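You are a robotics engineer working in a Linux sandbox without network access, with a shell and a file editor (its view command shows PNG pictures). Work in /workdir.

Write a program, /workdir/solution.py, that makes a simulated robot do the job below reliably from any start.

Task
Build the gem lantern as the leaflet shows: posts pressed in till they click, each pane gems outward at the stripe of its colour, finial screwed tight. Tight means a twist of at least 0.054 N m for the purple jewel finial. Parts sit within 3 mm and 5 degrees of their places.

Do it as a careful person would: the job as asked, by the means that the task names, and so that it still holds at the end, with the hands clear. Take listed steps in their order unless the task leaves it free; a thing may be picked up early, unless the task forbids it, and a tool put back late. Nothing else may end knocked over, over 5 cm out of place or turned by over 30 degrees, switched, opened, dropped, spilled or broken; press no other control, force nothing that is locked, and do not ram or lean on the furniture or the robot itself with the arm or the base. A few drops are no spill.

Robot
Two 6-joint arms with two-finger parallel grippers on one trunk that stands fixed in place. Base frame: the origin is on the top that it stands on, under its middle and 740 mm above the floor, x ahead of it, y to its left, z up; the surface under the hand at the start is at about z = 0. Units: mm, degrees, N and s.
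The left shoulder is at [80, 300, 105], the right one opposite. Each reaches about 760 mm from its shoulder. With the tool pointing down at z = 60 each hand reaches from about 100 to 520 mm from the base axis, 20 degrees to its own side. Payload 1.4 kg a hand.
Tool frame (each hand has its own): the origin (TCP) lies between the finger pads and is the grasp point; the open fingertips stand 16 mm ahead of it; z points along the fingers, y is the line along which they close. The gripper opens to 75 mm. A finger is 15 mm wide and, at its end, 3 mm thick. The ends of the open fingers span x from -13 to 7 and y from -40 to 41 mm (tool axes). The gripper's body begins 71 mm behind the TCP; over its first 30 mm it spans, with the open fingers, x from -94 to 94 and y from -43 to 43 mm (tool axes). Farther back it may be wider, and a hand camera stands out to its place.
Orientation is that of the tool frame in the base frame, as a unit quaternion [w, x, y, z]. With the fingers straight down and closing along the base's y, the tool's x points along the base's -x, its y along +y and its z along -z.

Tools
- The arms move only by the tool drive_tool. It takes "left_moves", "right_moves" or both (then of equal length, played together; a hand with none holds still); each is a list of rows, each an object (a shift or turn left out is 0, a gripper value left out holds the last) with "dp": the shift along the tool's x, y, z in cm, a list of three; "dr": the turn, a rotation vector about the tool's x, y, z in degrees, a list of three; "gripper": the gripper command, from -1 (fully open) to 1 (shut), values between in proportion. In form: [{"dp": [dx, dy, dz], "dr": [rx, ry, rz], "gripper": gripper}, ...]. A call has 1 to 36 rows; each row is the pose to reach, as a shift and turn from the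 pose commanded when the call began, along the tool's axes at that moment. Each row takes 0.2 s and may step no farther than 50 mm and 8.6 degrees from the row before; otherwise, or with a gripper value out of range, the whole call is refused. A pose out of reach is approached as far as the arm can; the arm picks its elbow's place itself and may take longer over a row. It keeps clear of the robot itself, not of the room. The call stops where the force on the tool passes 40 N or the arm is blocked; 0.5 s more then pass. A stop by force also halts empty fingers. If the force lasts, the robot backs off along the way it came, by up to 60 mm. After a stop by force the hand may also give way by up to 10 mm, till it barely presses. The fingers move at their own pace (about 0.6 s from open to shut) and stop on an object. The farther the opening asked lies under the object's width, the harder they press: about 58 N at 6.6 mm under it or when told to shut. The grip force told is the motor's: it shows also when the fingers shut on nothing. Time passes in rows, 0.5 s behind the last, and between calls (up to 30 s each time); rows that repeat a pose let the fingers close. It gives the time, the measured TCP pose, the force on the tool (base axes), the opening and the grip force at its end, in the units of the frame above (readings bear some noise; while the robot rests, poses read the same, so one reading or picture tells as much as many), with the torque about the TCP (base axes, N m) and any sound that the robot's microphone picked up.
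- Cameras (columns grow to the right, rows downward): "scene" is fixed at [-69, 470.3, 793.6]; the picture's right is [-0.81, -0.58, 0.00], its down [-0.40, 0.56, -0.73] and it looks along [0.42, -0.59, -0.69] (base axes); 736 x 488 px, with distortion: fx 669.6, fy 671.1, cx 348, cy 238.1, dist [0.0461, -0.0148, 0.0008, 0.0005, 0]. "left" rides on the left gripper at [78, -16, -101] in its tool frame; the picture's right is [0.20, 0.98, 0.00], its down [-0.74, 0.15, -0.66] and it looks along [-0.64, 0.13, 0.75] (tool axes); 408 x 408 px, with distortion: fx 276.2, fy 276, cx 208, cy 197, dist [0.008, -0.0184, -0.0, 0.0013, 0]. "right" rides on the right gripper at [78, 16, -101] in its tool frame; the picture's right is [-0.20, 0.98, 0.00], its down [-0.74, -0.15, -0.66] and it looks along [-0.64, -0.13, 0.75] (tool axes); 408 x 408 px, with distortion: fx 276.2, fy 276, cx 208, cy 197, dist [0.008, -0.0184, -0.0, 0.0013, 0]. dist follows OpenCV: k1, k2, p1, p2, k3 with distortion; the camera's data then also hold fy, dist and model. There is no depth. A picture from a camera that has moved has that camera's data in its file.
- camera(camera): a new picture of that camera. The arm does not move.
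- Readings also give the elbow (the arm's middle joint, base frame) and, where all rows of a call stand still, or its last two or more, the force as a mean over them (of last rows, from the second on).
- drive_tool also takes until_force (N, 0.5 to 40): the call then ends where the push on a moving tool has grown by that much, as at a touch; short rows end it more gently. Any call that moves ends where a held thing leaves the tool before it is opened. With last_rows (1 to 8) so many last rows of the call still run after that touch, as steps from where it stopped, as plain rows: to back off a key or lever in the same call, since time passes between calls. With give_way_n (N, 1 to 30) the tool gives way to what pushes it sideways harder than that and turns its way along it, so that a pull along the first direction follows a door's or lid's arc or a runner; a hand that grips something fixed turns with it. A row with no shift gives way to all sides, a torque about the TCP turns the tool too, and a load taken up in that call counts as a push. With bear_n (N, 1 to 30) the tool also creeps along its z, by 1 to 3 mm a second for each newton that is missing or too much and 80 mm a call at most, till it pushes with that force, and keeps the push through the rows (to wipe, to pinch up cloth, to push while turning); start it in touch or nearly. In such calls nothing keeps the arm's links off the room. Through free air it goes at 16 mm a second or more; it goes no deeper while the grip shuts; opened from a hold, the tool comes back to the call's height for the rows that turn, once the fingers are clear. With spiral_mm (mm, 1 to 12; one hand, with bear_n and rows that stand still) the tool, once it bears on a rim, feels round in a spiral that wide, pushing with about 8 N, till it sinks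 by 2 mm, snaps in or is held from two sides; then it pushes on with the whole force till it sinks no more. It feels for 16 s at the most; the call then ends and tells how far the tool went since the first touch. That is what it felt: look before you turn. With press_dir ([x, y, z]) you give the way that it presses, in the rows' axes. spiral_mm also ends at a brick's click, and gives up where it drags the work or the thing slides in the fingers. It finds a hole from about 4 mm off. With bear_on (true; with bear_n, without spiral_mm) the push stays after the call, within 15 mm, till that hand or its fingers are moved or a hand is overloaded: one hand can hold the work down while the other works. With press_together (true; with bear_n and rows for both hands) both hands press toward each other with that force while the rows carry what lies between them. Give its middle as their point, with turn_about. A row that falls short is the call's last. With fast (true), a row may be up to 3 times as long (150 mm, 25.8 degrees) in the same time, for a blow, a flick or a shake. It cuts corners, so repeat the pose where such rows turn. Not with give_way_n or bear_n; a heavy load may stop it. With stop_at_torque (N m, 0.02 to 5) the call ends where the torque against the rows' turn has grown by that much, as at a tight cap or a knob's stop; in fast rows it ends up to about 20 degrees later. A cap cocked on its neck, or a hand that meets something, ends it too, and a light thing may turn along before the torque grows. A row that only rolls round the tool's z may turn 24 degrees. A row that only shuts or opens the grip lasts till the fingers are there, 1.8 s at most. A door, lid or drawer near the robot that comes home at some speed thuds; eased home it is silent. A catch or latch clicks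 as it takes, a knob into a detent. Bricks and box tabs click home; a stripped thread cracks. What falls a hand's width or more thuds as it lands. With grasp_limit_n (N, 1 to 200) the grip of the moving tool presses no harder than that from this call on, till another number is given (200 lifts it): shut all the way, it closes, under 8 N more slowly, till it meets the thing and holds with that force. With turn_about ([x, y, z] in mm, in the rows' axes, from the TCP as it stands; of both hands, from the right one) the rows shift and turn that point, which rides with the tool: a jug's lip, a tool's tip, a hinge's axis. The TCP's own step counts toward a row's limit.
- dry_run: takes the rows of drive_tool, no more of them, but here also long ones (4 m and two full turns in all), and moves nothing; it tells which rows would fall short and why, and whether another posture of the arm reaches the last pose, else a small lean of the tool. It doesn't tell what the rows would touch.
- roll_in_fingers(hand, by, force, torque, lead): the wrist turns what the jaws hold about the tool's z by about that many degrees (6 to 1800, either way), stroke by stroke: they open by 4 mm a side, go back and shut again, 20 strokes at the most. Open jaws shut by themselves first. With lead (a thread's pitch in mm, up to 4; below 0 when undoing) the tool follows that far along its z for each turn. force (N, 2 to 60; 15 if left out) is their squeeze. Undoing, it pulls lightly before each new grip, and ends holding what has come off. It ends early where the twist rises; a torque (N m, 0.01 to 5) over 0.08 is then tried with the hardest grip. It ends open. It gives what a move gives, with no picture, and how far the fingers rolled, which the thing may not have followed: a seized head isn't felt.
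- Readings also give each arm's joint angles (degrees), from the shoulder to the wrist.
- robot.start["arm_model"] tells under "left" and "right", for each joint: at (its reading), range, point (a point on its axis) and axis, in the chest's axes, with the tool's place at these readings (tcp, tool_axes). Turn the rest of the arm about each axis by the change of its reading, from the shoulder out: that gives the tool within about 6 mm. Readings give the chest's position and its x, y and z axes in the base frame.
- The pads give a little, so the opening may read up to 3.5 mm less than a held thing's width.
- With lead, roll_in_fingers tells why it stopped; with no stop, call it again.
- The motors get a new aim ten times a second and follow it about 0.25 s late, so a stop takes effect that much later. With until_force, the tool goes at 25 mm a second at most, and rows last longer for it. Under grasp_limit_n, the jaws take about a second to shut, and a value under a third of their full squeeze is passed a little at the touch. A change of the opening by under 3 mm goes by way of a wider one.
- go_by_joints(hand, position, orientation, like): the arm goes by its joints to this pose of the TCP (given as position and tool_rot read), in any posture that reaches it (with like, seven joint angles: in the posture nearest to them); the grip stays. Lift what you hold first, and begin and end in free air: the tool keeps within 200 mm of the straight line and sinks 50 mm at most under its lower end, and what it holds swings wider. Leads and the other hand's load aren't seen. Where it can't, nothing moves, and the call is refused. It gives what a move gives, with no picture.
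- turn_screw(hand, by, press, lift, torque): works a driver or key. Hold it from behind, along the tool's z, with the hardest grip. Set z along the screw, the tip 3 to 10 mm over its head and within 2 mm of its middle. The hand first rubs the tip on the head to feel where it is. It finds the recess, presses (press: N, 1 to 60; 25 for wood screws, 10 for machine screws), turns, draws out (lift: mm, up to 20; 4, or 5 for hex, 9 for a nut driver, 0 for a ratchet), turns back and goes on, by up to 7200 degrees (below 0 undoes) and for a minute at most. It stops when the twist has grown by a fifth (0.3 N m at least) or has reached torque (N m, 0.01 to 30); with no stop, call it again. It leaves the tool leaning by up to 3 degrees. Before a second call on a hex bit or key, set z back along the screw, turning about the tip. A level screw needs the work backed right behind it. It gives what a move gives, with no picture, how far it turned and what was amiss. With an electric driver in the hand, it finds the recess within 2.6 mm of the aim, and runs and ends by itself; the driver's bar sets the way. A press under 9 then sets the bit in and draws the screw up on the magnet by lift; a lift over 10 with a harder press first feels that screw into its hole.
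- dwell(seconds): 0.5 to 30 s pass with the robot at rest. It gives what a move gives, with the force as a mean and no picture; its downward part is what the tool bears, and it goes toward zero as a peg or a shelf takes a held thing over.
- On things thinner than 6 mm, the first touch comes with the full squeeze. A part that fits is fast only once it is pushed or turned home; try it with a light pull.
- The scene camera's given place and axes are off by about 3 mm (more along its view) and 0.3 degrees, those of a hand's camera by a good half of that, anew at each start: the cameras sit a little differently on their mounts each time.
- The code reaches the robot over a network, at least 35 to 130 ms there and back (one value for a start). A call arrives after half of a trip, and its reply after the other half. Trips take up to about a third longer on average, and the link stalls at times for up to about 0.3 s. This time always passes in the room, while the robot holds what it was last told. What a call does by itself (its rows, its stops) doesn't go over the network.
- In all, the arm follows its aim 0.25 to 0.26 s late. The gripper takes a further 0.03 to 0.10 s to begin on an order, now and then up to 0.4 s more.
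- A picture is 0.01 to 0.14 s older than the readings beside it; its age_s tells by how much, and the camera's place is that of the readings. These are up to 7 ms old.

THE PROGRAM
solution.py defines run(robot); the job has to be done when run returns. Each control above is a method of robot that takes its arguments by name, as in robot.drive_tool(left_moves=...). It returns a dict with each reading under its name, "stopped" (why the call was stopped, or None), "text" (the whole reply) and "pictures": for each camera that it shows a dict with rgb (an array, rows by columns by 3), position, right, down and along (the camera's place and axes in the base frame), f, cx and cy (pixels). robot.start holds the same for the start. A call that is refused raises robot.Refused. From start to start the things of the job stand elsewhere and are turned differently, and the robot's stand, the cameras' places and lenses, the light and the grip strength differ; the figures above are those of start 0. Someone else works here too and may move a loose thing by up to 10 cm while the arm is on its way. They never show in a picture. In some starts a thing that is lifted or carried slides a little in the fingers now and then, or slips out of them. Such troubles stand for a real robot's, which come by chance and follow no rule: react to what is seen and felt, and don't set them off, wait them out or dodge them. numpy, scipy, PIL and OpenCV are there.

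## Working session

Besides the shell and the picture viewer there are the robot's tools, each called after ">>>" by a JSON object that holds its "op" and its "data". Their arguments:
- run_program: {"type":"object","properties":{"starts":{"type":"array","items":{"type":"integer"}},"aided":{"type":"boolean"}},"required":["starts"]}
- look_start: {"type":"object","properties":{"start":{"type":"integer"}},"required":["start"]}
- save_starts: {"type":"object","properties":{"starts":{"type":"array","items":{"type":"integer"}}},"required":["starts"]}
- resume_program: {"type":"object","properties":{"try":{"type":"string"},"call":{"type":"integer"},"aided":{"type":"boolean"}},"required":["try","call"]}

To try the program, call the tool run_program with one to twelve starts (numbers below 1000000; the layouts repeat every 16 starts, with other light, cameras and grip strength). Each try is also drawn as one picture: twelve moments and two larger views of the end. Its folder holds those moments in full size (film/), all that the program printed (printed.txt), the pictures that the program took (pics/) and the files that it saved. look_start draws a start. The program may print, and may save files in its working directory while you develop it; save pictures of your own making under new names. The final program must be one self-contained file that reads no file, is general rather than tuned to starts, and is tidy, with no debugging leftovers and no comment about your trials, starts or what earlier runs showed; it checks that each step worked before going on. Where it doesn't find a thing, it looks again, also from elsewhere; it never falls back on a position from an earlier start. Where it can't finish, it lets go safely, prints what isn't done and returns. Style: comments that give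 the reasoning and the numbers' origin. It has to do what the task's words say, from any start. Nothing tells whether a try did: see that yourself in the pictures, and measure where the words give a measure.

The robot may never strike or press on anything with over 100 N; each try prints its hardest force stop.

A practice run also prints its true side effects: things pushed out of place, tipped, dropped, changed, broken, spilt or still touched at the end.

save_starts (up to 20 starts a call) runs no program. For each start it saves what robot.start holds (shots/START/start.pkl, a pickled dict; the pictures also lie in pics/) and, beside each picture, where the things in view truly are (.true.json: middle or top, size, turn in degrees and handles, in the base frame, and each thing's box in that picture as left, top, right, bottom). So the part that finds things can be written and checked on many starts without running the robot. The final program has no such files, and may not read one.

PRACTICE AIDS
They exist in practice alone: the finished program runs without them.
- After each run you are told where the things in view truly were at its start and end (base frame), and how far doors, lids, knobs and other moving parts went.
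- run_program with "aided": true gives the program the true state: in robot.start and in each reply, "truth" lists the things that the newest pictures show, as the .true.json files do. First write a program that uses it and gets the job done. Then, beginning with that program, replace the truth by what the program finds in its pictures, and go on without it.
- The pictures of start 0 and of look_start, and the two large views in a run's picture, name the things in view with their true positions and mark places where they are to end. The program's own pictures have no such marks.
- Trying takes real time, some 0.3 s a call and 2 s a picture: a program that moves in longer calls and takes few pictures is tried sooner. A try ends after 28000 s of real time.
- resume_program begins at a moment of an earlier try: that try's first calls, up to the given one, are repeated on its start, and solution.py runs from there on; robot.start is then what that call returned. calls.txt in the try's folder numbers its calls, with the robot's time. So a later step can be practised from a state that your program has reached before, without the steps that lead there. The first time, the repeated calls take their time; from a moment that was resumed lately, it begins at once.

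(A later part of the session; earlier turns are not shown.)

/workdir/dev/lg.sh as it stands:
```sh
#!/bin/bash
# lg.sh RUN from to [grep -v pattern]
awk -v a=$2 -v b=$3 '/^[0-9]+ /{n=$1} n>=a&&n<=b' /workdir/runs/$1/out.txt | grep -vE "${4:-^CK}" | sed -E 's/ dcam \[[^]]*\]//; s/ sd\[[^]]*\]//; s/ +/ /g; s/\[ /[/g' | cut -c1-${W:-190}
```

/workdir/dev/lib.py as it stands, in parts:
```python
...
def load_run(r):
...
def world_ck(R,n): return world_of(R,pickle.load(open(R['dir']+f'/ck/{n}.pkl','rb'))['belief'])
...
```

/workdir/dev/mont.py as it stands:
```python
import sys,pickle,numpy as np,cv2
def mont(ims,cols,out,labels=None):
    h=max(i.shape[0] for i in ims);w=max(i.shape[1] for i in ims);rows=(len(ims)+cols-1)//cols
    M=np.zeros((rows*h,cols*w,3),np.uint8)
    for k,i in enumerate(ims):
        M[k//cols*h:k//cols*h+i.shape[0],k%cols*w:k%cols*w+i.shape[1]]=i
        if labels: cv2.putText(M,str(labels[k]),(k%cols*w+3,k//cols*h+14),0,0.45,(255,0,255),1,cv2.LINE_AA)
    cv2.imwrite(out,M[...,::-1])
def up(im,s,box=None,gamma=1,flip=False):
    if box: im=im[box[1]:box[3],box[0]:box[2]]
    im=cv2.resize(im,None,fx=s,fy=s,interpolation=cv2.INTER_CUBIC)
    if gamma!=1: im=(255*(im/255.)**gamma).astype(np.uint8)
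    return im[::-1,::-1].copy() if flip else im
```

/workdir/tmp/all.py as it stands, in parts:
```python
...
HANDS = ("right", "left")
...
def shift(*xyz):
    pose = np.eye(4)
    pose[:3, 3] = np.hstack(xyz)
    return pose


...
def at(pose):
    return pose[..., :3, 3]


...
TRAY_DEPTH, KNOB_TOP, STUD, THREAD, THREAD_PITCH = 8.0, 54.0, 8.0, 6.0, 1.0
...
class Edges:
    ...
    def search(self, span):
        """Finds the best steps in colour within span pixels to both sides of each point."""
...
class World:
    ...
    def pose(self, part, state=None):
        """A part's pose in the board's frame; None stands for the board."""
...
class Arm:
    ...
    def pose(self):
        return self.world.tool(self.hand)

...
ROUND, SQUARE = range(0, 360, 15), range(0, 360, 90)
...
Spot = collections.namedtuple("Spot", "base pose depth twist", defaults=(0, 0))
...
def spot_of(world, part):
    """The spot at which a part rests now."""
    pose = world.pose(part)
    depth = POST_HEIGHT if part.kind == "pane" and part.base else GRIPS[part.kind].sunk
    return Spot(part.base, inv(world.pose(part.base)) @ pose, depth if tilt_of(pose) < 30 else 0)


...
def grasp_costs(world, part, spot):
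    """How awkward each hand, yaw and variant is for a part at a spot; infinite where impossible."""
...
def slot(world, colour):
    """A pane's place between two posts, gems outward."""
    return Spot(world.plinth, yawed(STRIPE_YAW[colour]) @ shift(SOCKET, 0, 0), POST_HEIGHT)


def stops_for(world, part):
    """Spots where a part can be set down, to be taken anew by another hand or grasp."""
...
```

```bash
cd /workdir && for r in 019_start{0,10,13,3,4,6}; do echo == $r; grep -B40 "EXAMINED.*True" runs/$r/out.txt | grep -E "EXAMINED|fits.* 25\.? ?\]|fits.* 25\. \]" | sed -E 's/ +/ /g' | awk '{ if ($0 ~ /EXAMINED/) print substr($0,1,110); else if ($0 ~ /\[\(([7-9]|[1-9][0-9]+)\./) print substr($0,1,70)}'; done; ls runs/019_start3/ck runs/019_start6/ck; dev/lg.sh 019_start3 349 349; dev/lg.sh 019_start6 338 338
```

```text
== 019_start0
 fits roof [ -90.1 -234. 25. ] [(63.3, 0.88, 1), (61.4, 0.86, 1), (60.
 fits roof [-111.1 -261. 25. ] [(122.4, 0.93, 1), (99.5, 0.82, 1), (7.
EXAMINED roof True [ -90.9 -242.8 8.7] r[-0.4 -0.3 48.8] [ -91.6 -242.5 9.8] r[ 0.7 -0.1 49.5]
EXAMINED candle False [307.8 480.5 21. ] r[ 14.5 -55.3 -74.9] 
 fits candle [116.9 12. 25. ] [(16.3, 1.0, 1), (4.1, 0.94, 88), (3.7, 
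EXAMINED candle True [106.6 28.9 8.6] r[-0.8 1.2 -1.4] [105.7 31.3 9. ] r[ 0.8 -0. -6.1]
 fits finial [ -72.1 -396. 25. ] [(40.6, 0.95, 1), (34.2, 0.93, 3), (3
EXAMINED finial True [ -74.3 -389. 8.9] r[ 1.2 0.4 24.3] [ -75.3 -388.3 11.1] r[ 1.9 -0.8 12.4]
== 019_start10
 fits roof [-103.8 -174. 25. ] [(26.6, 0.98, 6), (24.8, 0.98, 6), (24.
 fits roof [-110.5 -173.7 25. ] [(123.9, 0.94, 6), (121.9, 0.95, 6), (
 fits roof [-118.8 -201. 25. ] [(123.4, 0.95, 6), (121.0, 0.95, 6), (2
EXAMINED roof True [-108.9 -174.1 8.1] r[-5.4 1.3 16.2] [-109. -174.2 7.9] r[-5.2 0.3 16.7]
 fits candle [136.2 -99. 25. ] [(16.6, 0.97, 1), (13.6, 1.0, 2), (10.2
 fits candle [ 133.2 -105. 25. ] [(36.8, 0.87, 1), (18.5, 0.92, 3), (7
EXAMINED candle True [128.1 -97.9 8.9] r[1.1 0.3 0.5] [128.8 -98.5 9. ] r[ 0.5 1. -7.7]
 fits finial [ -19.8 -471. 25. ] [(19.5, 0.79, 77), (18.0, 0.76, 94), 
EXAMINED finial True [ -19.4 -493.4 9.4] r[ 1.8 55.7 85. ] [ -20.2 -494.4 15. ] r[ 6.8 56.9 80.8]
== 019_start13
 fits roof [ -72.6 -285. 25. ] [(55.1, 0.85, 1), (53.5, 0.87, 1), (52.
 fits roof [ -84.6 -258. 25. ] [(14.9, 0.52, 4), (2.7, 0.44, 7), (-14.
EXAMINED roof True [ -71. -291.6 8.8] r[ 0.5 0.2 17.6] [ -71.2 -291.4 9.6] r[ 0.7 0.2 17.4]
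 fits candle [ -72.6 -135. 25. ] [(23.7, 0.95, 0), (19.0, 0.97, 2), (1
 fits candle [ -66.6 -135. 25. ] [(36.1, 0.94, 1), (30.6, 0.96, 4), (2
EXAMINED candle True [ -75. -132.3 8.6] r[-0.4 -0.2 -3.1] [ -75.9 -132.4 9.1] r[ 0.2 0.9 -1.6]
 fits finial [ -12.6 -438. 25. ] [(15.5, 0.93, 3), (15.1, 0.89, 3), (9
EXAMINED finial True [ -8.1 -446.3 0.2] r[ 2.2 -1.4 5.5] [ -7.9 -447.4 2.7] r[ 1.6 -0.1 11. ]
== 019_start3
 fits roof [-115.5 -219. 25. ] [(60.4, 0.9, 6), (58.7, 0.9, 5), (56.8,
 fits roof [-118.5 -228. 25. ] [(114.1, 0.91, 5), (111.7, 0.91, 5), (8
EXAMINED roof True [-112.7 -212.4 8.2] r[-5.6 0.5 76.8] [-112.9 -212.6 7.2] r[-5.1 0.1 77.3]
 fits candle [-100.5 -30. 25. ] [(8.5, 0.77, 25), (4.9, 0.55, 90), (4.
EXAMINED candle True [-101.4 -27.7 7. ] r[-19.5 -13.7 9.6] [-101.4 -35.9 6.8] r[-21.1 0.2 0.2]
 fits finial [ -52.5 -471. 25. ] [(22.5, 0.85, 75), (22.0, 0.91, 73), 
EXAMINED finial True [ -50.1 -490.5 8.8] r[-4.7 55. 91.2] [ -51.3 -492.9 14.5] r[-0.6 57.2 95.3]
== 019_start4
 fits roof [ -27.9 -240. 25. ] [(57.0, 0.92, 0), (51.9, 0.92, 0), (49.
EXAMINED roof True [ -25.2 -244.7 9.1] r[ 0.2 -0.1 90.5] [ -24.9 -244.9 9.4] r[ 0.2 0.3 -0.2]
 fits candle [ 44.1 -138. 25. ] [(23.0, 0.96, 1), (16.9, 0.76, 88), (1
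 fits candle [ -9.9 198. 25. ] [(12.9, 0.74, 89), (9.0, 0.75, 92), (7.
EXAMINED candle True [ 26.6 -118.2 8.9] r[-0.5 0.8 1.9] [ 27.3 -115. 6.8] r[-1.6 -0.2 -6.4]
 fits finial [ -78.9 -369. 25. ] [(24.3, 0.86, 75), (21.9, 0.83, 2), (
EXAMINED finial True [ -86.1 -383.9 17.7] r[27.1 48.2 58.3] [ -82.6 -365.9 11.2] r[5.2 2.1 3.4]
== 019_start6
 fits roof [ -21.7 -198. 25. ] [(89.7, 0.98, 0), (88.3, 0.98, 0), (83.
 fits roof [ -27.7 -192. 25. ] [(114.0, 0.94, 0), (102.6, 0.94, 0), (6
EXAMINED roof True [ -16.8 -196. 8.5] r[ 0. 0.1 73.2] [ -17. -195.5 8.7] r[-0. 0.3 73.1]
 fits candle [ 152.3 -327. 25. ] [(31.5, 0.98, 1), (24.4, 1.0, 2), (14
EXAMINED candle True [ 147.1 -318. 8.9] r[-0.2 -0.8 -1.3] [ 149.1 -312.2 4.1] r[-0.3 -0.7 1.3]
 fits finial [ -12.7 -405. 25. ] [(32.5, 0.98, 3), (30.5, 0.96, 4), (2
EXAMINED finial True [ -15.8 -393.8 8.9] r[-1.9 -2.6 17.4] [ -13.2 -387.8 11.4] r[-7. -9.1 20.9]
runs/019_start3/ck:
106.pkl
135.pkl
160.pkl
197.pkl
223.pkl
23.pkl
249.pkl
276.pkl
300.pkl
325.pkl
349.pkl
350.pkl
351.pkl
60.pkl
83.pkl

runs/019_start6/ck:
113.pkl
138.pkl
161.pkl
186.pkl
214.pkl
22.pkl
239.pkl
264.pkl
289.pkl
313.pkl
338.pkl
339.pkl
340.pkl
85.pkl
349 PIC scene check_loose_parts>look
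 board 0.91 
 roof 0.94 [0.6 -0.2 125.4] r[0. -0.1 0.5] 
 finial 0.75 [-51.4 -492.7 14.6] r[-1. 57.2 93.7] 
 finial 0.78 [-50.5 -492.4 14.7] r[-3.4 57.2 94.7] 
PLAN finial []
! Neither hand can take the finial to its place
338 PIC scene check_loose_parts>look
 plinth 0.96 [0. 0.9 33. ] r[0. 0. 0.1] 
 board 0.96 
 roof 0.91 [0.6 0.9 125.4] r[-0. 0.2 90. ] 
PLAN finial [('left', 2.4, 40)]
! The left hand finds no clear way
```

```bash
cd /workdir/dev && python show.py 019_start3,019_start6 349 338 s=1.4 c=2
```

```text
(no output)
```

View /workdir/tmp/a.png

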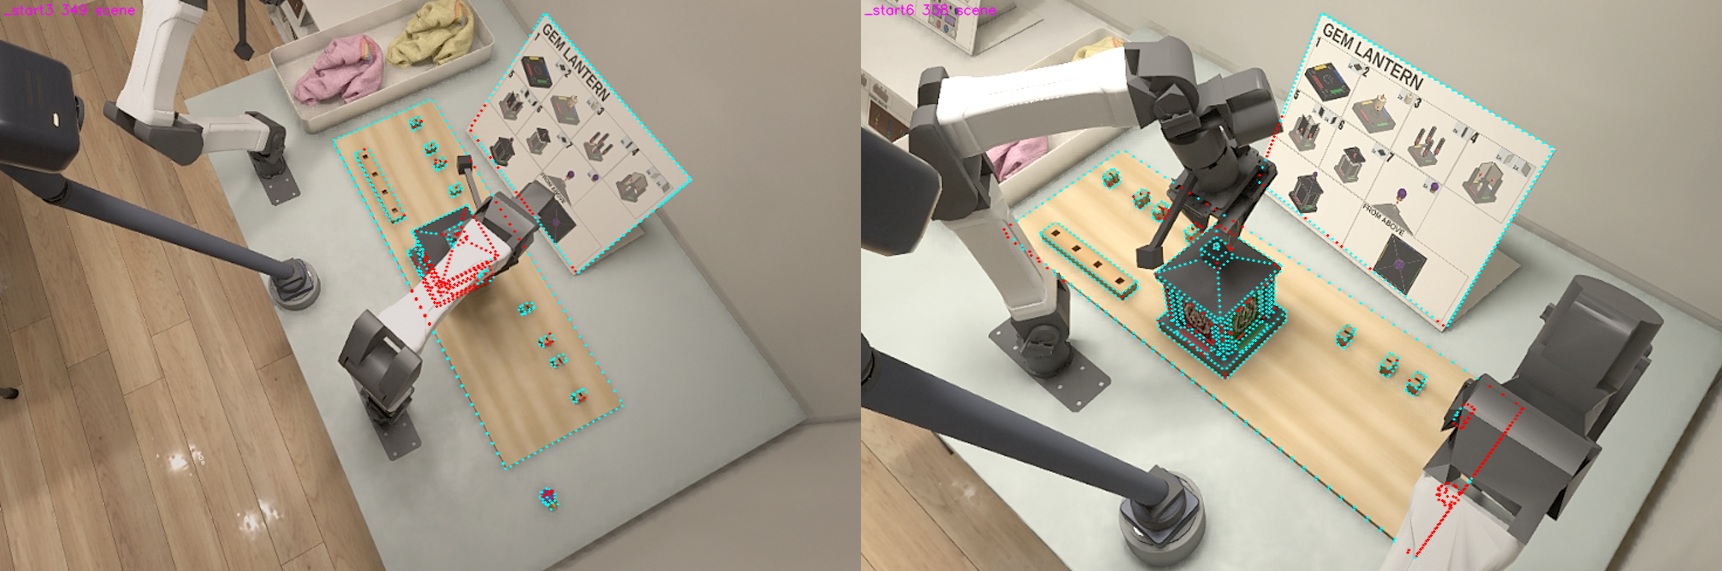

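```bash
cd /workdir/dev && cat > t31.py <<'E'
from lib import *
for run,n in (('019_start3',349),('019_start6',338),('019_start10',320)):
    R=load_run(run);w=world_ck(R,n);p=w.finial
    print(run,at(w.stand),[w.state[w.slot[h,'offset']] for h in HANDS]);print(w.pose(p))
    goal=Spot(w.roof,shift(0,0,KNOB_TOP),STUD,60)
    sp=[goal,spot_of(w,p),*stops_for(w,p)]
    pit=np.arange(-120,121,5)
    for k,s in enumerate(sp):
        c=grasp_costs(w,p,s);P=w.pose(s.base)@s.pose
        print(k,at(P).round(),P[:3,2].round(1),[(h,[(int(pit[i]),round(float(c[j,:,i].min()),1)) for i in np.flatnonzero(np.isfinite(c[j]).any(0))[[0,-1]]] if np.isfinite(c[j]).any() else None) for j,h in enumerate(HANDS)])
        if k==1: print([(int(ROUND[a]),int(pit[b])) for a,b in zip(*np.nonzero(np.isfinite(c[0])))][:60])
        if k>8: break
E
python t31.py
```

```text
019_start3 [-313.5   100.24    0.  ] [array([ 0.08,  0.91, -0.63, -0.25,  0.16, -1.88]), array([ 0.15, -0.47,  0.36, -1.73,  0.69, -2.68])]
[[  -0.05   -1.     -0.02  -51.42]
 [  -0.05   -0.02    1.   -492.71]
 [  -1.      0.05   -0.05   14.63]
 [   0.      0.      0.      1.  ]]
0 [  1.  -0. 179.] [ 0. -0.  1.] [('right', [(20, 2.0), (70, 2.7)]), ('left', [(35, 1.6), (70, 2.6)])]
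1 [ -51. -493.   15.] [-0.   1.  -0.1] [('right', [(-80, 0.9), (-50, 2.2)]), ('left', None)]
[(180, -80), (180, -75), (180, -70), (180, -65), (180, -60), (180, -55), (180, -50)]
2 [-160.  100.    0.] [0. 0. 1.] [('right', [(-35, 2.0), (50, 1.5)]), ('left', [(-35, 1.2), (50, 1.5)])]
3 [-160.   80.   13.] [-0.   1.  -0.1] [('right', [(75, 2.0), (110, 1.6)]), ('left', [(-110, 2.1), (-75, 1.6)])]
4 [-142.   90.   13.] [-0.9  0.5 -0.1] [('right', [(-95, 1.2), (95, 0.9)]), ('left', [(-95, 1.2), (-75, 1.6)])]
5 [-142.  111.   13.] [-0.9 -0.5 -0.1] [('right', [(-110, 1.7), (-75, 1.6)]), ('left', [(-110, 1.6), (110, 1.6)])]
6 [-160.  120.   13.] [ 0.  -1.  -0.1] [('right', [(-110, 1.8), (-75, 1.6)]), ('left', [(75, 2.1), (110, 1.6)])]
7 [-178.  110.   13.] [ 0.9 -0.5 -0.1] [('right', [(-95, 1.1), (110, 1.7)]), ('left', [(90, 0.9), (110, 1.6)])]
8 [-178.   89.   13.] [ 0.9  0.5 -0.1] [('right', [(75, 1.8), (110, 1.6)]), ('left', [(-95, 0.9), (110, 1.7)])]
9 [ -20. -160.    9.] [0. 0. 1.] [('right', [(-45, 1.3), (55, 2.0)]), ('left', [(40, 1.2), (55, 1.9)])]
019_start6 [-258.74 -146.48    0.  ] [array([ 0.16,  0.93, -0.  , -0.69,  0.24,  0.22]), array([-0.03,  0.48, -0.16, -1.12, -1.26, -1.14])]
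[[   0.92   -0.37   -0.11  -13.42]
 [   0.35    0.92   -0.15 -387.84]
 [   0.16    0.1     0.98   10.27]
 [   0.      0.      0.      1.  ]]
0 [  1.   1. 179.] [-0.  0.  1.] [('right', [(40, 1.3), (70, 2.6)]), ('left', [(20, 2.1), (70, 2.7)])]
1 [ -13. -388.   10.] [-0.1 -0.2  1. ] [('right', [(-55, 1.9), (55, 2.9)]), ('left', [(-55, 2.8), (60, 1.6)])]
[(0, -40), (0, -35), (0, -30), (0, -25), (0, -20), (0, -15), (0, -10), (0, -5), (0, 0), (0, 5), (15, -40), (15, -35), (15, -30), (15, -25), (15, -20), (15, -15), (15, -10), (15, -5), (15, 0), (15, 5), (15, 10), (30, -45), (30, -40), (30, -35), (30, -30), (30, -25), (30, -20), (30, -15), (30, -10), (30, -5), (30, 0), (30, 5), (30, 10), (30, 15), (30, 20), (30, 25), (30, 30), (30, 35), (30, 40), (30, 45), (45, -55), (45, -50), (45, -45), (45, -40), (45, -35), (45, -30), (45, -25), (45, -20), (45, -15), (45, -10), (45, -5), (45, 0), (45, 5), (45, 10), (45, 15), (45, 20), (45, 25), (45, 30), (45, 35), (45, 40)]
2 [ -20. -160.    9.] [0. 0. 1.] [('right', [(-45, 1.4), (55, 1.9)]), ('left', [(-45, 1.3), (55, 1.9)])]
3 [ -20. -340.    9.] [0. 0. 1.] [('right', [(-50, 1.6), (55, 1.9)]), ('left', [(-35, 1.0), (55, 1.9)])]
4 [ -20. -160.    9.] [0. 0. 1.] [('right', [(-45, 1.4), (55, 1.9)]), ('left', [(-45, 1.3), (55, 1.9)])]
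019_start10 [-313.85  204.99    0.  ] [array([ 0.18,  0.99,  0.24, -1.21,  1.89, -0.92]), array([ 0.07, -0.73,  0.94,  3.99, -0.53, -1.3 ])]
[[   0.09   -0.99    0.11  -20.83]
 [  -0.05    0.11    0.99 -493.26]
 [  -0.99   -0.09   -0.04   16.47]
 [   0.      0.      0.      1.  ]]
0 [ -0.   1. 179.] [-0. -0.  1.] [('right', [(20, 1.2), (70, 2.7)]), ('left', [(55, 1.9), (70, 2.7)])]
1 [ -21. -493.   16.] [ 0.1  1.  -0. ] [('right', [(-80, 1.5), (-45, 2.1)]), ('left', None)]
[(180, -80), (180, -75), (180, -70), (180, -65), (180, -60), (180, -55), (180, -50), (180, -45), (195, -75), (195, -70)]
2 [-160.  220.    0.] [0. 0. 1.] [('right', [(-35, 1.2), (50, 1.5)]), ('left', [(-35, 1.2), (50, 1.5)])]
3 [-162.  200.   13.] [ 0.1  1.  -0. ] [('right', [(85, 1.7), (100, 1.7)]), ('left', [(-100, 1.7), (-85, 1.7)])]
4 [-143.  208.   13.] [-0.8  0.6 -0. ] [('right', [(-95, 1.4), (100, 1.7)]), ('left', [(-100, 1.8), (-85, 1.7)])]
5 [-141.  228.   13.] [-0.9 -0.4 -0. ] [('right', [(-95, 1.3), (-85, 1.7)]), ('left', [(-100, 1.7), (100, 1.7)])]
6 [-158.  240.   13.] [-0.1 -1.  -0. ] [('right', [(-100, 1.8), (-85, 1.7)]), ('left', [(85, 1.7), (100, 1.7)])]
7 [-177.  232.   13.] [ 0.8 -0.6 -0. ] [('right', [(-100, 1.8), (95, 1.4)]), ('left', [(85, 1.7), (100, 1.7)])]
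8 [-179.  212.   13.] [ 0.9  0.4 -0. ] [('right', [(85, 1.8), (95, 1.4)]), ('left', [(-90, 1.3), (100, 1.8)])]
9 [ -20. -160.    9.] [0. 0. 1.] [('right', [(-45, 1.3), (55, 1.9)]), ('left', None)]
```

```bash
cd /workdir && W=170 dev/lg.sh 019_start13 176 219 'board|^CK|plinth'
```

```text
176 L pick>bring 11 t304 [405.1 145.5 108.8] F [-0.3 -0.3 -1.4] tz 0.02 w 3.5 g60 
 TRUE yellow gem pane [94. 188. 90.] -91.0 2
177 L seat_pane>hover>travel>follow 15 t308 [270.4 -30.5 207. ] F [-0.9 1.7 -1.8] tz -0.01 w 3.5 g60 
 TRUE yellow gem pane [-49. -3. 191.] -91.0 6
178 PIC left seat_pane>hover>watch>look
 yellow pane 0.81 [-43.2 -1.4 142.7] r[-6.2 -0.6 178.7] own [-1.1 -0.2 -0.5 -0.1 0.2 1. ]
 yellow pane 0.83 [-43.2 -1.3 142.3] r[-6.2 -1.5 178.7] own [-2. -0.2 0.1 0. 1. 1.1]
179 PIC scene seat_pane>hover>look
 yellow pane 0.81 [-43.2 -1.3 142.6] r[-6.2 -0.8 178.7] own [-1.1 -0.2 -0.4 -0. 0.3 1. ]
180 L seat_pane>thread_pane>settle>line 4 t309 [270.6 -24.8 202.2] F [0.4 -1.3 1. ] tz 0.02 w 3.5 g60 
 TRUE yellow gem pane [-50. 1. 189.] -90.0 8
181 L seat_pane>thread_pane>settle>line 3 t311 [269.7 -24.8 201.4] F [1. -1.6 1. ] tz -0.01 w 3.5 g60 
182 L seat_pane>thread_pane>settle>line 3 t312 [269.5 -24.9 202.4] F [0.7 -1.3 1. ] tz -0.02 w 3.5 g60 
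183 L seat_pane>thread_pane>bring 19 t316 [269.9 -27.2 188. ] F [0. 0.2 0.5] tz -0.05 w 3.5 g60 
 TRUE yellow gem pane [-50. 1. 172.] -90.0 5
 strain at 90.0: 1.5 slack 0.3 [0.8 -1.6 91.3]
184 L seat_pane>thread_pane>lower>line 6 t318 [273. -28.3 182. ] F [-0.8 0.8 -0. ] tz 0.00 w 3.5 g60 
 TRUE yellow gem pane [-48. 0. 165.] -90.0 3
 strain at 84.0: 0.4 slack 0.3 [-0. -1.3 84.4]
185 PIC left seat_pane>slide_pane>watch>look
 yellow pane 0.78 [-44.9 0.9 117.5] r[-3.4 -0.2 179.4] own [-1.1 -0.3 -0.4 -0. 0.2 1.1]
 yellow pane 0.80 [-45. 1.5 117.1] r[-3.4 -1.2 179.2] own [-1.6 -0.4 0.3 0.1 1.3 1.2]
186 L seat_pane>slide_pane>bring 18 until_force=10 t323 [275.6 -29.9 103.8] F [-0.8 0. 1. ] tz -0.04 w 3.5 g60 
 TRUE yellow gem pane [-46. 0. 86.] -90.0 1
187 L seat_pane>land>lower>line 4 t324 [275.5 -29.9 102. ] F [0.1 -0.3 1. ] tz -0.07 w 3.5 g60 
 TRUE yellow gem pane [-46. 0. 84.] -90.0 1
 strain at 2.0: 1.6 slack 0.3 [2. -1.7 3.3]
188 L seat_pane>land>lower>line 4 t326 [275. -30.3 100.6] F [-0.5 0.7 0.9] tz -0.06 w 3.5 g60 
 strain at 0.0: 2.1 slack 0.3 [2.6 -1.4 1.8]
189 L seat_pane>land>lower>line 4 t327 [275.2 -30.3 99.4] F [-0. 0.3 5.1] tz -0.03 w 3.5 g60 
 strain at -2.0: 4.4 slack 0.3 [2.2 -1.2 0.7]
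190 L release>grip 3 t329 [276.6 -31.6 97.8] F [-0.7 0.7 1.1] tz 0.01 w 16.5 g0 
191 L release>line 11 t332 [277.6 -32.1 152.1] F [-1.1 1.9 -1.9] tz -0.03 w 16.5 g0 
192 PIC left release>sight>look
 yellow pane 0.76 [-46.2 0.3 34. ] r[0. -0.1 179.1] 
 yellow pane 0.79 [-47. -0.6 34.5] r[0.6 0.4 179.4] 
193 PIC scene check_loose_parts>look
 roof 0.86 [-71.3 -291.4 9. ] r[0.5 0.2 17.4] 
 roof 0.85 [-71.1 -291.6 8.6] r[0.4 0.3 17.4] 
 finial 0.91 [-7.6 -447.1 1.3] r[1.7 -0.5 11.4] 
 finial 0.96 [-8.6 -447.1 1.1] r[2.7 0.2 10.2] 
PLAN yellow pane [('right', 1.4, 20)]
194 L park>travel>follow 24 t338 [220.3 395.3 323.5] F [0.4 -0.8 1.2] tz 0.00 w 16.5 g0 
195 R pick>travel>follow 24 t343 [263.3 -43.2 162.8] F [-0.4 0.1 0.6] tz 0.03 w 16.2 g0 
196 PIC right pick>sight>look
 yellow pane 0.72 [-46.7 0.2 34.7] r[0.5 0.2 179.7] 
 yellow pane 0.65 [-46.5 4.3 35.5] r[0.3 1. 179.4] 
197 R pick>line 3 t345 [263.2 -43.5 163.6] F [-1.4 -1.1 -1.2] tz 0.00 w 16.2 g0 
198 R pick>line 11 until_force=12 t348 [262.4 -43.6 111.3] F [0.5 0.9 0.5] tz -0.04 w 16.2 g0 
199 PIC right pick>sight>look
 yellow pane 0.67 [-46.7 0.1 34.6] r[0.5 0.2 179.8] 
 yellow pane 0.65 [-46.6 0.5 35.1] r[0.3 0.2 179.9] 
200 R pick>settle>line 3 t349 [262.8 -42.8 111.8] F [-1.1 -1.1 -0.7] tz 0.02 w 16.2 g0 
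201 R pick>grip 6 grasp_limit_n=200 t351 [262.9 -42.5 111.8] F [-0. 0.1 -0.2] tz 0.04 w 3.5 g60 
202 R pick>bring 24 t357 [263.8 -43.6 219.6] F [-0.5 -0.6 -1.7] tz -0.01 w 3.5 g59 
 TRUE yellow gem pane [-45. 0. 190.] -90.0 1
203 R seat_pane>hover>travel>follow 18 t361 [306.6 -3. 223. ] F [-0.8 -1.3 -1.6] tz 0.02 w 3.5 g60 
 TRUE yellow gem pane [1. 42. 192.] 180.0 3
204 PIC right seat_pane>hover>watch>look
 yellow pane 0.85 [1.6 44.2 144.1] r[-0.4 -2.8 90.6] own [0.3 -0.2 -0.1 -0.2 -0.6 -0.7]
 yellow pane 0.87 [1.2 44.3 145.2] r[-1. -2.7 90.6] own [0.9 0. -1.5 -0.2 -1.1 -0.8]
205 PIC scene seat_pane>hover>look
206 R seat_pane>thread_pane>settle>line 4 t363 [298.9 -2.5 219. ] F [1.2 1.7 1.4] tz -0.02 w 3.5 g60 
 TRUE yellow gem pane [-4. 42. 187.] 179.0 6
207 R seat_pane>thread_pane>settle>line 3 t364 [300.6 -1.8 221.4] F [-0.1 0.2 -0.1] tz -0.02 w 3.5 g60 
 TRUE yellow gem pane [-2. 43. 189.] 179.0 7
208 R seat_pane>thread_pane>settle>line 3 t365 [300. -2. 220.] F [0.5 0.4 0.4] tz -0.03 w 3.5 g60 
209 R seat_pane>thread_pane>bring 19 t370 [305.4 -1.5 202.2] F [0.6 0.8 0.9] tz -0.01 w 3.5 g60 
 TRUE yellow gem pane [-1. 44. 172.] 179.0 3
 strain at 90.0: 0.9 slack 0.1 [0.4 -0.2 90.6]
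210 R seat_pane>thread_pane>lower>line 6 t371 [306.3 -1.4 196.4] F [0.7 1.9 0.7] tz 0.04 w 3.5 g60 
 TRUE yellow gem pane [0. 44. 166.] 179.0 3
 strain at 84.0: 1.1 slack 0.1 [0.4 -1. 84.8]
211 PIC right seat_pane>slide_pane>watch>look
 yellow pane 0.79 [0.2 46.4 117. ] r[-0.2 -2.6 89.9] own [0.3 -0.1 -0.1 -0.3 -0.5 -0.8]
 yellow pane 0.81 [-1.3 46.6 116.4] r[0.7 -2.7 89.9] own [0.9 -0.1 0.4 -0.4 0.4 -0.7]
212 R seat_pane>slide_pane>bring 18 until_force=10 t376 [305.8 3.5 116.6] F [0.3 0.4 0.9] tz 0.10 w 3.5 g60 
 TRUE yellow gem pane [0. 46. 86.] 180.0 1
213 R seat_pane>land>lower>line 4 t378 [304.9 4.5 113.9] F [0.9 1.9 0.5] tz 0.07 w 3.5 g60 
 TRUE yellow gem pane [0. 46. 83.] 179.0 1
 strain at 2.0: 0.6 slack 0.1 [1.5 0. 2.4]
214 R seat_pane>land>lower>line 4 t379 [305.1 4.2 112.6] F [0.3 0.7 0.9] tz 0.06 w 3.5 g60 
 strain at 0.0: 1.4 slack 0.1 [1.2 -0.2 1.1]
215 R seat_pane>land>lower>line 4 t381 [305.1 4.1 111.9] F [0. 1.2 7.6] tz 0.01 w 3.5 g60 
 strain at -2.0: 5.0 slack 0.1 [0.8 -0.5 0.4]
216 R release>grip 3 t382 [305.3 3.4 110.5] F [-0.1 0.7 1.6] tz 0.02 w 16.3 g0 
217 R release>line 11 t385 [306.3 3.1 163.7] F [-1.4 -1.7 -0.9] tz -0.01 w 16.3 g0 
218 PIC right release>sight>look
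 yellow pane 0.76 [0.4 45.8 33.8] r[-0.2 -0. 89.8] 
 yellow pane 0.88 [-0.3 39.2 34.3] r[0.6 3.9 89.3] 
SEATED yellow pane False [-5.9 0.5 1.3] r[3.9 -0.5 -0.6]
219 PIC scene check_loose_parts>look
PLAN yellow pane [('right', 1.9, 25)]
```

```bash
cd /workdir && W=150 dev/lg.sh 019_start10 320 386 'board 0|^CK|plinth 0|plinth 1|roof 0'
```

```text
320 PIC scene check_loose_parts>look
 finial 0.89 [-20.8 -493.3 16.5] r[6.3 56.9 78.3] 
 finial 0.89 [-20.7 -493.4 16.7] r[6.1 56.9 78.6] 
PLAN finial [('right', 3.4, 45), ('right', 1.4, 25)]
321 R pick>travel>follow 25 t578 [294.6 -674.6 51.2] F [-0.4 0.2 0.6] tz -0.01 w 42.4 g0 
322 PIC right pick>sight>look
 finial 0.79 [-19.9 -494.4 13.3] r[6.1 56.9 78. ] 
 finial 0.83 [-17.6 -495.8 12.6] r[6.2 56.9 77.4] 
323 R pick>line 3 t580 [296.6 -676.3 46.4] F [-0.9 1.2 0.2] tz -0.01 w 42.4 g0 
324 R pick>line 7 until_force=12 t582 [297. -677.3 17.9] F [0.2 2. 4.9] tz -0.02 w 42.4 g0 
325 PIC right pick>sight>look
 board 1.00 
 finial 0.85 [-20.1 -494.2 13.5] r[6.2 57. 77.5] 
 finial 0.89 [-19.2 -495.3 12. ] r[6.7 56.8 76.6] 
326 R pick>settle>line 3 t584 [296.6 -677.8 18.2] F [-1.3 3.1 2.1] tz -0.08 w 42.4 g0 
327 R pick>settle>line 3 t585 [296. -677.8 18.4] F [1.2 1.4 4.9] tz -0.06 w 42.4 g0 
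328 R pick>settle>line 3 t586 [296. -677.8 18.6] F [-0.8 2.5 2.6] tz -0.05 w 42.4 g0 
329 R pick>settle>line 3 t587 [295.9 -677.7 18.3] F [0.9 1.2 4.9] tz -0.06 w 42.4 g0 
330 R pick>grip 6 grasp_limit_n=20 t590 [294.4 -677.7 17.6] F [-0.9 1.6 3.5] tz -0.01 w 25.2 g17 
 TRUE purple jewel finial [-20. -478. 13.] -6.0 90
331 R pick>bring 10 t593 [294.5 -674.6 39.7] F [0.3 -0.3 -1.4] tz -0.02 w 25.2 g18 
 TRUE purple jewel finial [-21. -476. 34.] -6.0 89
332 R hover>travel>follow 26 t599 [291.9 -373.1 53.5] F [-0.1 0.6 0.3] tz 0.00 w 25.2 g17 
 TRUE purple jewel finial [-21. -162. 40.] -60.0 2
333 PIC right hover>watch>look
 finial 0.79 [-19.4 -161.3 24.6] r[-2.2 -0.6 46. ] own [-1.1 -0.1 1.2 0.5 2.1 -0.8]
 finial 0.79 [-19. -160.9 23.2] r[-2.9 -1. 46.6] own [-2. -0.1 2.4 0.7 2.9 -1.4]
334 PIC scene hover>look
335 R approach>line 5 t601 [290.8 -371. 45. ] F [-0.2 0.1 -0.5] tz 0.02 w 25.2 g17 
 TRUE purple jewel finial [-22. -160. 32.] -62.0 1
336 PIC right approach>watch>look
 finial 0.84 [-21.5 -159.7 15.2] r[-0. -0.4 45.5] own [-1.6 -0.1 1.5 0.7 2.7 -1.4]
 finial 0.82 [-21.2 -159.4 14.5] r[-0.6 -0.8 45.8] own [-2.1 -0.1 2.1 0.9 3.4 -1.6]
337 R approach>align>settle>line 3 t602 [291.8 -369.8 42.2] F [-0.3 -0.9 -0.2] tz 0.01 w 25.2 g18 
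 TRUE purple jewel finial [-21. -159. 29.] -62.0 2
338 R approach>align>settle>line 3 t603 [291.8 -371.8 41.2] F [0.1 1.1 0. ] tz -0.01 w 25.2 g17 
 TRUE purple jewel finial [-21. -161. 28.] -62.0 2
339 R approach>align>settle>line 3 t604 [292. -370.9 41.1] F [0.3 -1.1 -0.3] tz 0.00 w 25.2 g18 
340 R land>lower>line 3 t606 [291.2 -370.5 39.6] F [-0.2 0.1 -0.1] tz -0.03 w 25.2 g17 
 strain at 2.0: -0.7 slack 0.0 [0.3 0.7 1.3]
341 R land>lower>line 4 t607 [291.9 -370.8 38.2] F [-0.5 0.5 0.7] tz 0.03 w 25.2 g17 
 TRUE purple jewel finial [-20. -160. 25.] -62.0 1
 strain at 0.0: 0.2 slack 0.0 [0.8 -0. -0.1]
342 R land>lower>line 4 t609 [292.2 -370.7 37.9] F [-1.2 0. 6. ] tz -0.10 w 24.7 g17 
 strain at -2.0: 3.6 slack 0.0 [1.1 -0.2 -0.3]
343 R release>grip 3 t610 [291.1 -367.5 40.1] F [-2.3 1.1 9.8] tz -0.37 w 41.7 g0 
 TRUE blue gem pane [48. -1. 82.] 90.0 0
 TRUE green gem pane [2. -47. 82.] 0.0 1
 TRUE red gem pane [-44. -1. 82.] -90.0 1
 TRUE black lantern roof [2. -1. 156.] -180.0 0
 TRUE purple jewel finial [-18. -161. 25.] -62.0 0
 TRUE black lantern plinth [2. -1. 21.] -90.0 0
 TRUE lantern project board [35. 0. 16.] -90.0 0
344 R release>line 7 t612 [292.6 -369.5 62.8] F [-0.2 -0.4 -1. ] tz -0.04 w 42.0 g0 
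345 PIC right release>sight>look
 finial 0.82 [-19.5 -159.6 8.2] r[0.1 -0.6 46.4] 
 finial 0.84 [-19.4 -159.5 8. ] r[-0. -0.6 46.8] 
346 PIC scene check_loose_parts>look
PLAN finial [('right', 1.4, 25)]
347 R pick>travel>follow 36 t621 [291.3 -360. 63.5] F [0.9 -0.9 1.9] tz 0.01 w 42.0 g0 
348 R pick>travel>follow 2 t622 [291. -359.9 63. ] F [0.3 -0.4 0.6] tz -0.01 w 42.0 g0 
349 PIC right pick>sight>look
 finial 0.79 [-20.1 -159.8 9.4] r[0.8 -0.8 47. ] 
 finial 0.80 [-20.2 -160. 9.2] r[1.7 -1.4 47.9] 
350 R pick>line 3 t623 [292.1 -361.3 63.6] F [-1.3 0.4 -0.8] tz -0.01 w 42.0 g0 
351 R pick>line 7 until_force=12 t626 [290.3 -362.3 35.1] F [-0.1 0.4 0.6] tz 0.00 w 42.0 g0 
352 PIC right pick>sight>look
 finial 0.86 [-20.3 -159.8 9.5] r[1.1 -0.9 47.3] 
 finial 0.86 [-20.4 -160.9 9. ] r[2.1 -1.8 48.1] 
353 R pick>settle>line 3 t627 [291.3 -363.2 34.9] F [-0.4 0.3 -0.1] tz 0.00 w 42.0 g0 
354 R pick>settle>line 3 t628 [291.1 -362.2 33.9] F [0.5 -0.5 0.3] tz 0.01 w 42.0 g0 
355 R pick>settle>line 3 t629 [290.1 -361.1 31.8] F [0.9 -0.4 0.3] tz 0.02 w 42.0 g0 
356 R pick>settle>line 3 t631 [290.9 -362.1 33. ] F [-0.5 -0.1 -0.5] tz 0.05 w 42.0 g0 
357 R pick>grip 6 grasp_limit_n=20 t634 [291.4 -362.1 33. ] F [-0.2 0.2 -0.1] tz -0.02 w 25.1 g17 
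358 R pick>bring 10 t636 [291.2 -361.7 60.6] F [0.2 0.1 -1.2] tz 0.01 w 25.1 g17 
 TRUE purple jewel finial [-20. -160. 53.] -62.0 0
359 R seat_finial>hover>travel>follow 27 t642 [310. -206.6 225.8] F [-0.1 0.1 0. ] tz 0.02 w 25.1 g18 
 TRUE purple jewel finial [1. 1. 219.] -34.0 2
360 PIC right seat_finial>hover>watch>look
 finial 0.85 [1.1 0.9 203.4] r[-0.2 -1. 75.2] own [-1.6 0.1 -0.8 -0.5 0.5 0.3]
 finial 0.82 [1.2 0.9 203.2] r[0.2 -1.2 75.2] own [-1.9 0. -0.4 -0.6 1. 0.3]
361 PIC scene seat_finial>hover>look
362 R seat_finial>hover>travel>follow 14 t646 [309.2 -208.7 224.7] F [0.4 0.5 0.6] tz 0.00 w 25.1 g17 
 TRUE purple jewel finial [0. 2. 217.] 25.0 2
363 PIC right seat_finial>hover>watch>look
 finial 0.82 [0.7 0.5 201.2] r[0.5 0.3 134.6] own [-1.9 0.1 -0.3 -0.6 0.8 0.3]
 finial 0.81 [0.7 0.6 201.2] r[0.6 0.2 134.5] own [-1.9 -0. -0.3 -0.7 0.8 0.4]
364 PIC scene seat_finial>hover>look
365 R seat_finial>approach>line 4 t648 [309.1 -210.6 216.7] F [1.4 0.6 1.4] tz 0.03 w 25.1 g16 
 TRUE purple jewel finial [0. 0. 208.] 26.0 3
366 PIC right seat_finial>approach>watch>look
 finial 0.82 [0.8 -1.1 192.9] r[-0.1 -0.2 134.9] own [-1.9 0. -0.4 -0.6 0.9 0.4]
 finial 0.81 [0.6 -1.3 193. ] r[-0.1 -0.3 135. ] own [-1.7 0. -0.6 -0.7 0.8 0.4]
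367 R seat_finial>approach>align>settle>line 3 t649 [309.7 -210. 214.2] F [0.7 0.2 0.5] tz -0.02 w 25.1 g18 
 TRUE purple jewel finial [1. 0. 206.] 26.0 3
368 R seat_finial>approach>align>settle>line 3 t651 [309.1 -208.7 213.8] F [-0.8 -0.4 -0.9] tz 0.00 w 25.1 g17 
369 R seat_finial>lower>line 5 t652 [308.2 -207.9 209.8] F [1.6 -0.5 2.6] tz 0.01 w 25.1 g17 
 TRUE purple jewel finial [0. 1. 202.] 25.0 0
 strain at 7.0: 1.0 slack 0.0 [1.2 -0.2 7.1]
370 R seat_finial>bring 21 t657 [308.4 -205.9 208.1] F [-0.6 -0.6 2.3] tz 0.01 w 25.1 g17 
371 R seat_finial>on_stud>bring 4 t658 [309. -203.8 208.7] F [-1.4 -2.5 -0.1] tz -0.02 w 25.1 g17 
372 PIC right seat_finial>on_stud>watch>look
 finial 0.76 [-0.2 0.6 186.1] r[-0.2 -0.1 75.2] own [-1.7 0. -0.6 -0.7 1.2 0.6]
 finial 0.88 [-1.4 1.1 186.3] r[2.8 -1.1 75.2] own [-2. 0. -0.8 -1. 4.3 0.7]
373 R seat_finial>on_stud>bring 5 t660 [308.8 -207.1 207.6] F [1.5 1.1 3.4] tz 0.00 w 25.1 g17 
 TRUE purple jewel finial [0. 0. 201.] -34.0 0
374 PIC right seat_finial>on_stud>watch>look
 finial 0.90 [-1. 0.5 186. ] r[0.9 -1.6 75.5] own [-2.2 -0. -0.8 -1.1 5.2 0.7]
 finial 0.84 [-1.5 0.6 185.9] r[2.7 -2. 75.8] own [-2.6 -0.1 -0.5 -1.2 7.1 0.4]
375 R seat_finial>on_stud>bring 3 t662 [308.9 -205.4 207.4] F [0.9 -0.5 3.8] tz 0.05 w 25.1 g17 
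 ON_STUD True
376 R release>grip 3 t663 [308.9 -205.2 207.4] F [-0.5 -0.6 -0.3] tz 0.00 w 42.0 g0 
377 R release>line 7 t665 [309.7 -205.5 238.1] F [-0.6 -0.2 -1.4] tz 0.00 w 42.0 g0 
378 PIC right release>sight>look
 finial 0.94 [-0.5 0.4 186.3] r[2.1 -0.4 125.9] 
379 R travel>follow 18 t670 [310.2 -210.2 240.2] F [-0.6 0.8 -0.8] tz 0.00 w 42.0 g0 
380 PIC right sight>look
 finial 0.83 [0.2 -0.1 185.8] r[2.2 -0.1 125.4] 
 finial 0.86 [-0.2 -2.1 187. ] r[1.8 1.3 123.5] 
381 R line 7 t672 [310.9 -208.8 211.6] F [1. -0.1 1. ] tz 0.03 w 42.0 g0 
382 PIC right sight>look
 finial 0.80 [0.3 -0.3 185.8] r[1.9 0.2 125.2] 
 finial 0.79 [0.4 -1.4 186.1] r[1.4 2.1 120.4] 
383 R stroke>take>grip 1 grasp_limit_n=20 t674 [311.1 -209.1 211.8] F [-0.1 -0.1 0.2] tz -0.01 w 25.2 g17 
384 R stroke 16 stop_at_torque=0.13 t679 [310.3 -206.3 209.7] F [-0.2 0.3 1. ] tz 0.00 w 25.2 g18 STOP stopped in row 12 (right hand): the torque grew
385 R stroke>go_back 14 t682 [311. -209.1 210.1] F [-1.7 0.1 -2. ] tz 0.00 w 35.8 g0 
386 R holding_twist>twists 2 t684 [310.5 -208.6 210.6] F [-0.7 -0.7 -1.4] tz 0.01 w 35.8 g0 
```

```bash
cd /workdir && cat > dev/mv.py <<'E'
"""lists true moves of things while no hand holds anything"""
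import sys,re,glob
for d in sorted(glob.glob('/workdir/runs/'+sys.argv[1])):
    last='';out=[]
    try: f=open(d+'/out.txt')
    except: continue
    for l in f:
        if re.match(r'\d+ ',l): last=l
        if 'TRUE' in l and not re.search(r'bring|hover|approach|lower|settle|stroke|release|enter|twists|grip',last): out.append(' '.join(last.split()[:4])[:70]+' '+re.sub(' +',' ',l.strip()))
    print('==',d.split('/')[-1]);print('\n'.join(out[:8]))
E
python dev/mv.py '01[89]*'
```

```text
== 018_start0
491 R stand_clear>park>travel>follow 16 TRUE green gem pane [ -78. -198. 296.] -30.0 37
== 018_start11

== 018_start3

== 018_start5

== 019_start0

== 019_start10

== 019_start13

== 019_start3

== 019_start4
281 L stand_clear>park>travel>follow 27 TRUE battery candle [ 2. 1. 54.] -81.0 0
281 L stand_clear>park>travel>follow 27 TRUE blue gem pane [48. 1. 82.] 90.0 0
281 L stand_clear>park>travel>follow 27 TRUE yellow gem pane [ 2. 48. 82.] -180.0 1
281 L stand_clear>park>travel>follow 27 TRUE green gem pane [-71. 301. 267.] 26.0 26
281 L stand_clear>park>travel>follow 27 TRUE red gem pane [-44. 2. 82.] -90.0 0
281 L stand_clear>park>travel>follow 27 TRUE black lantern roof [ -23. -243. 40.] -90.0 0
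281 L stand_clear>park>travel>follow 27 TRUE purple jewel finial [ -77. -362. 25.] 161.0 0
281 L stand_clear>park>travel>follow 27 TRUE black lantern plinth [ 2. 2. 21.] -90.0 0
== 019_start6
```

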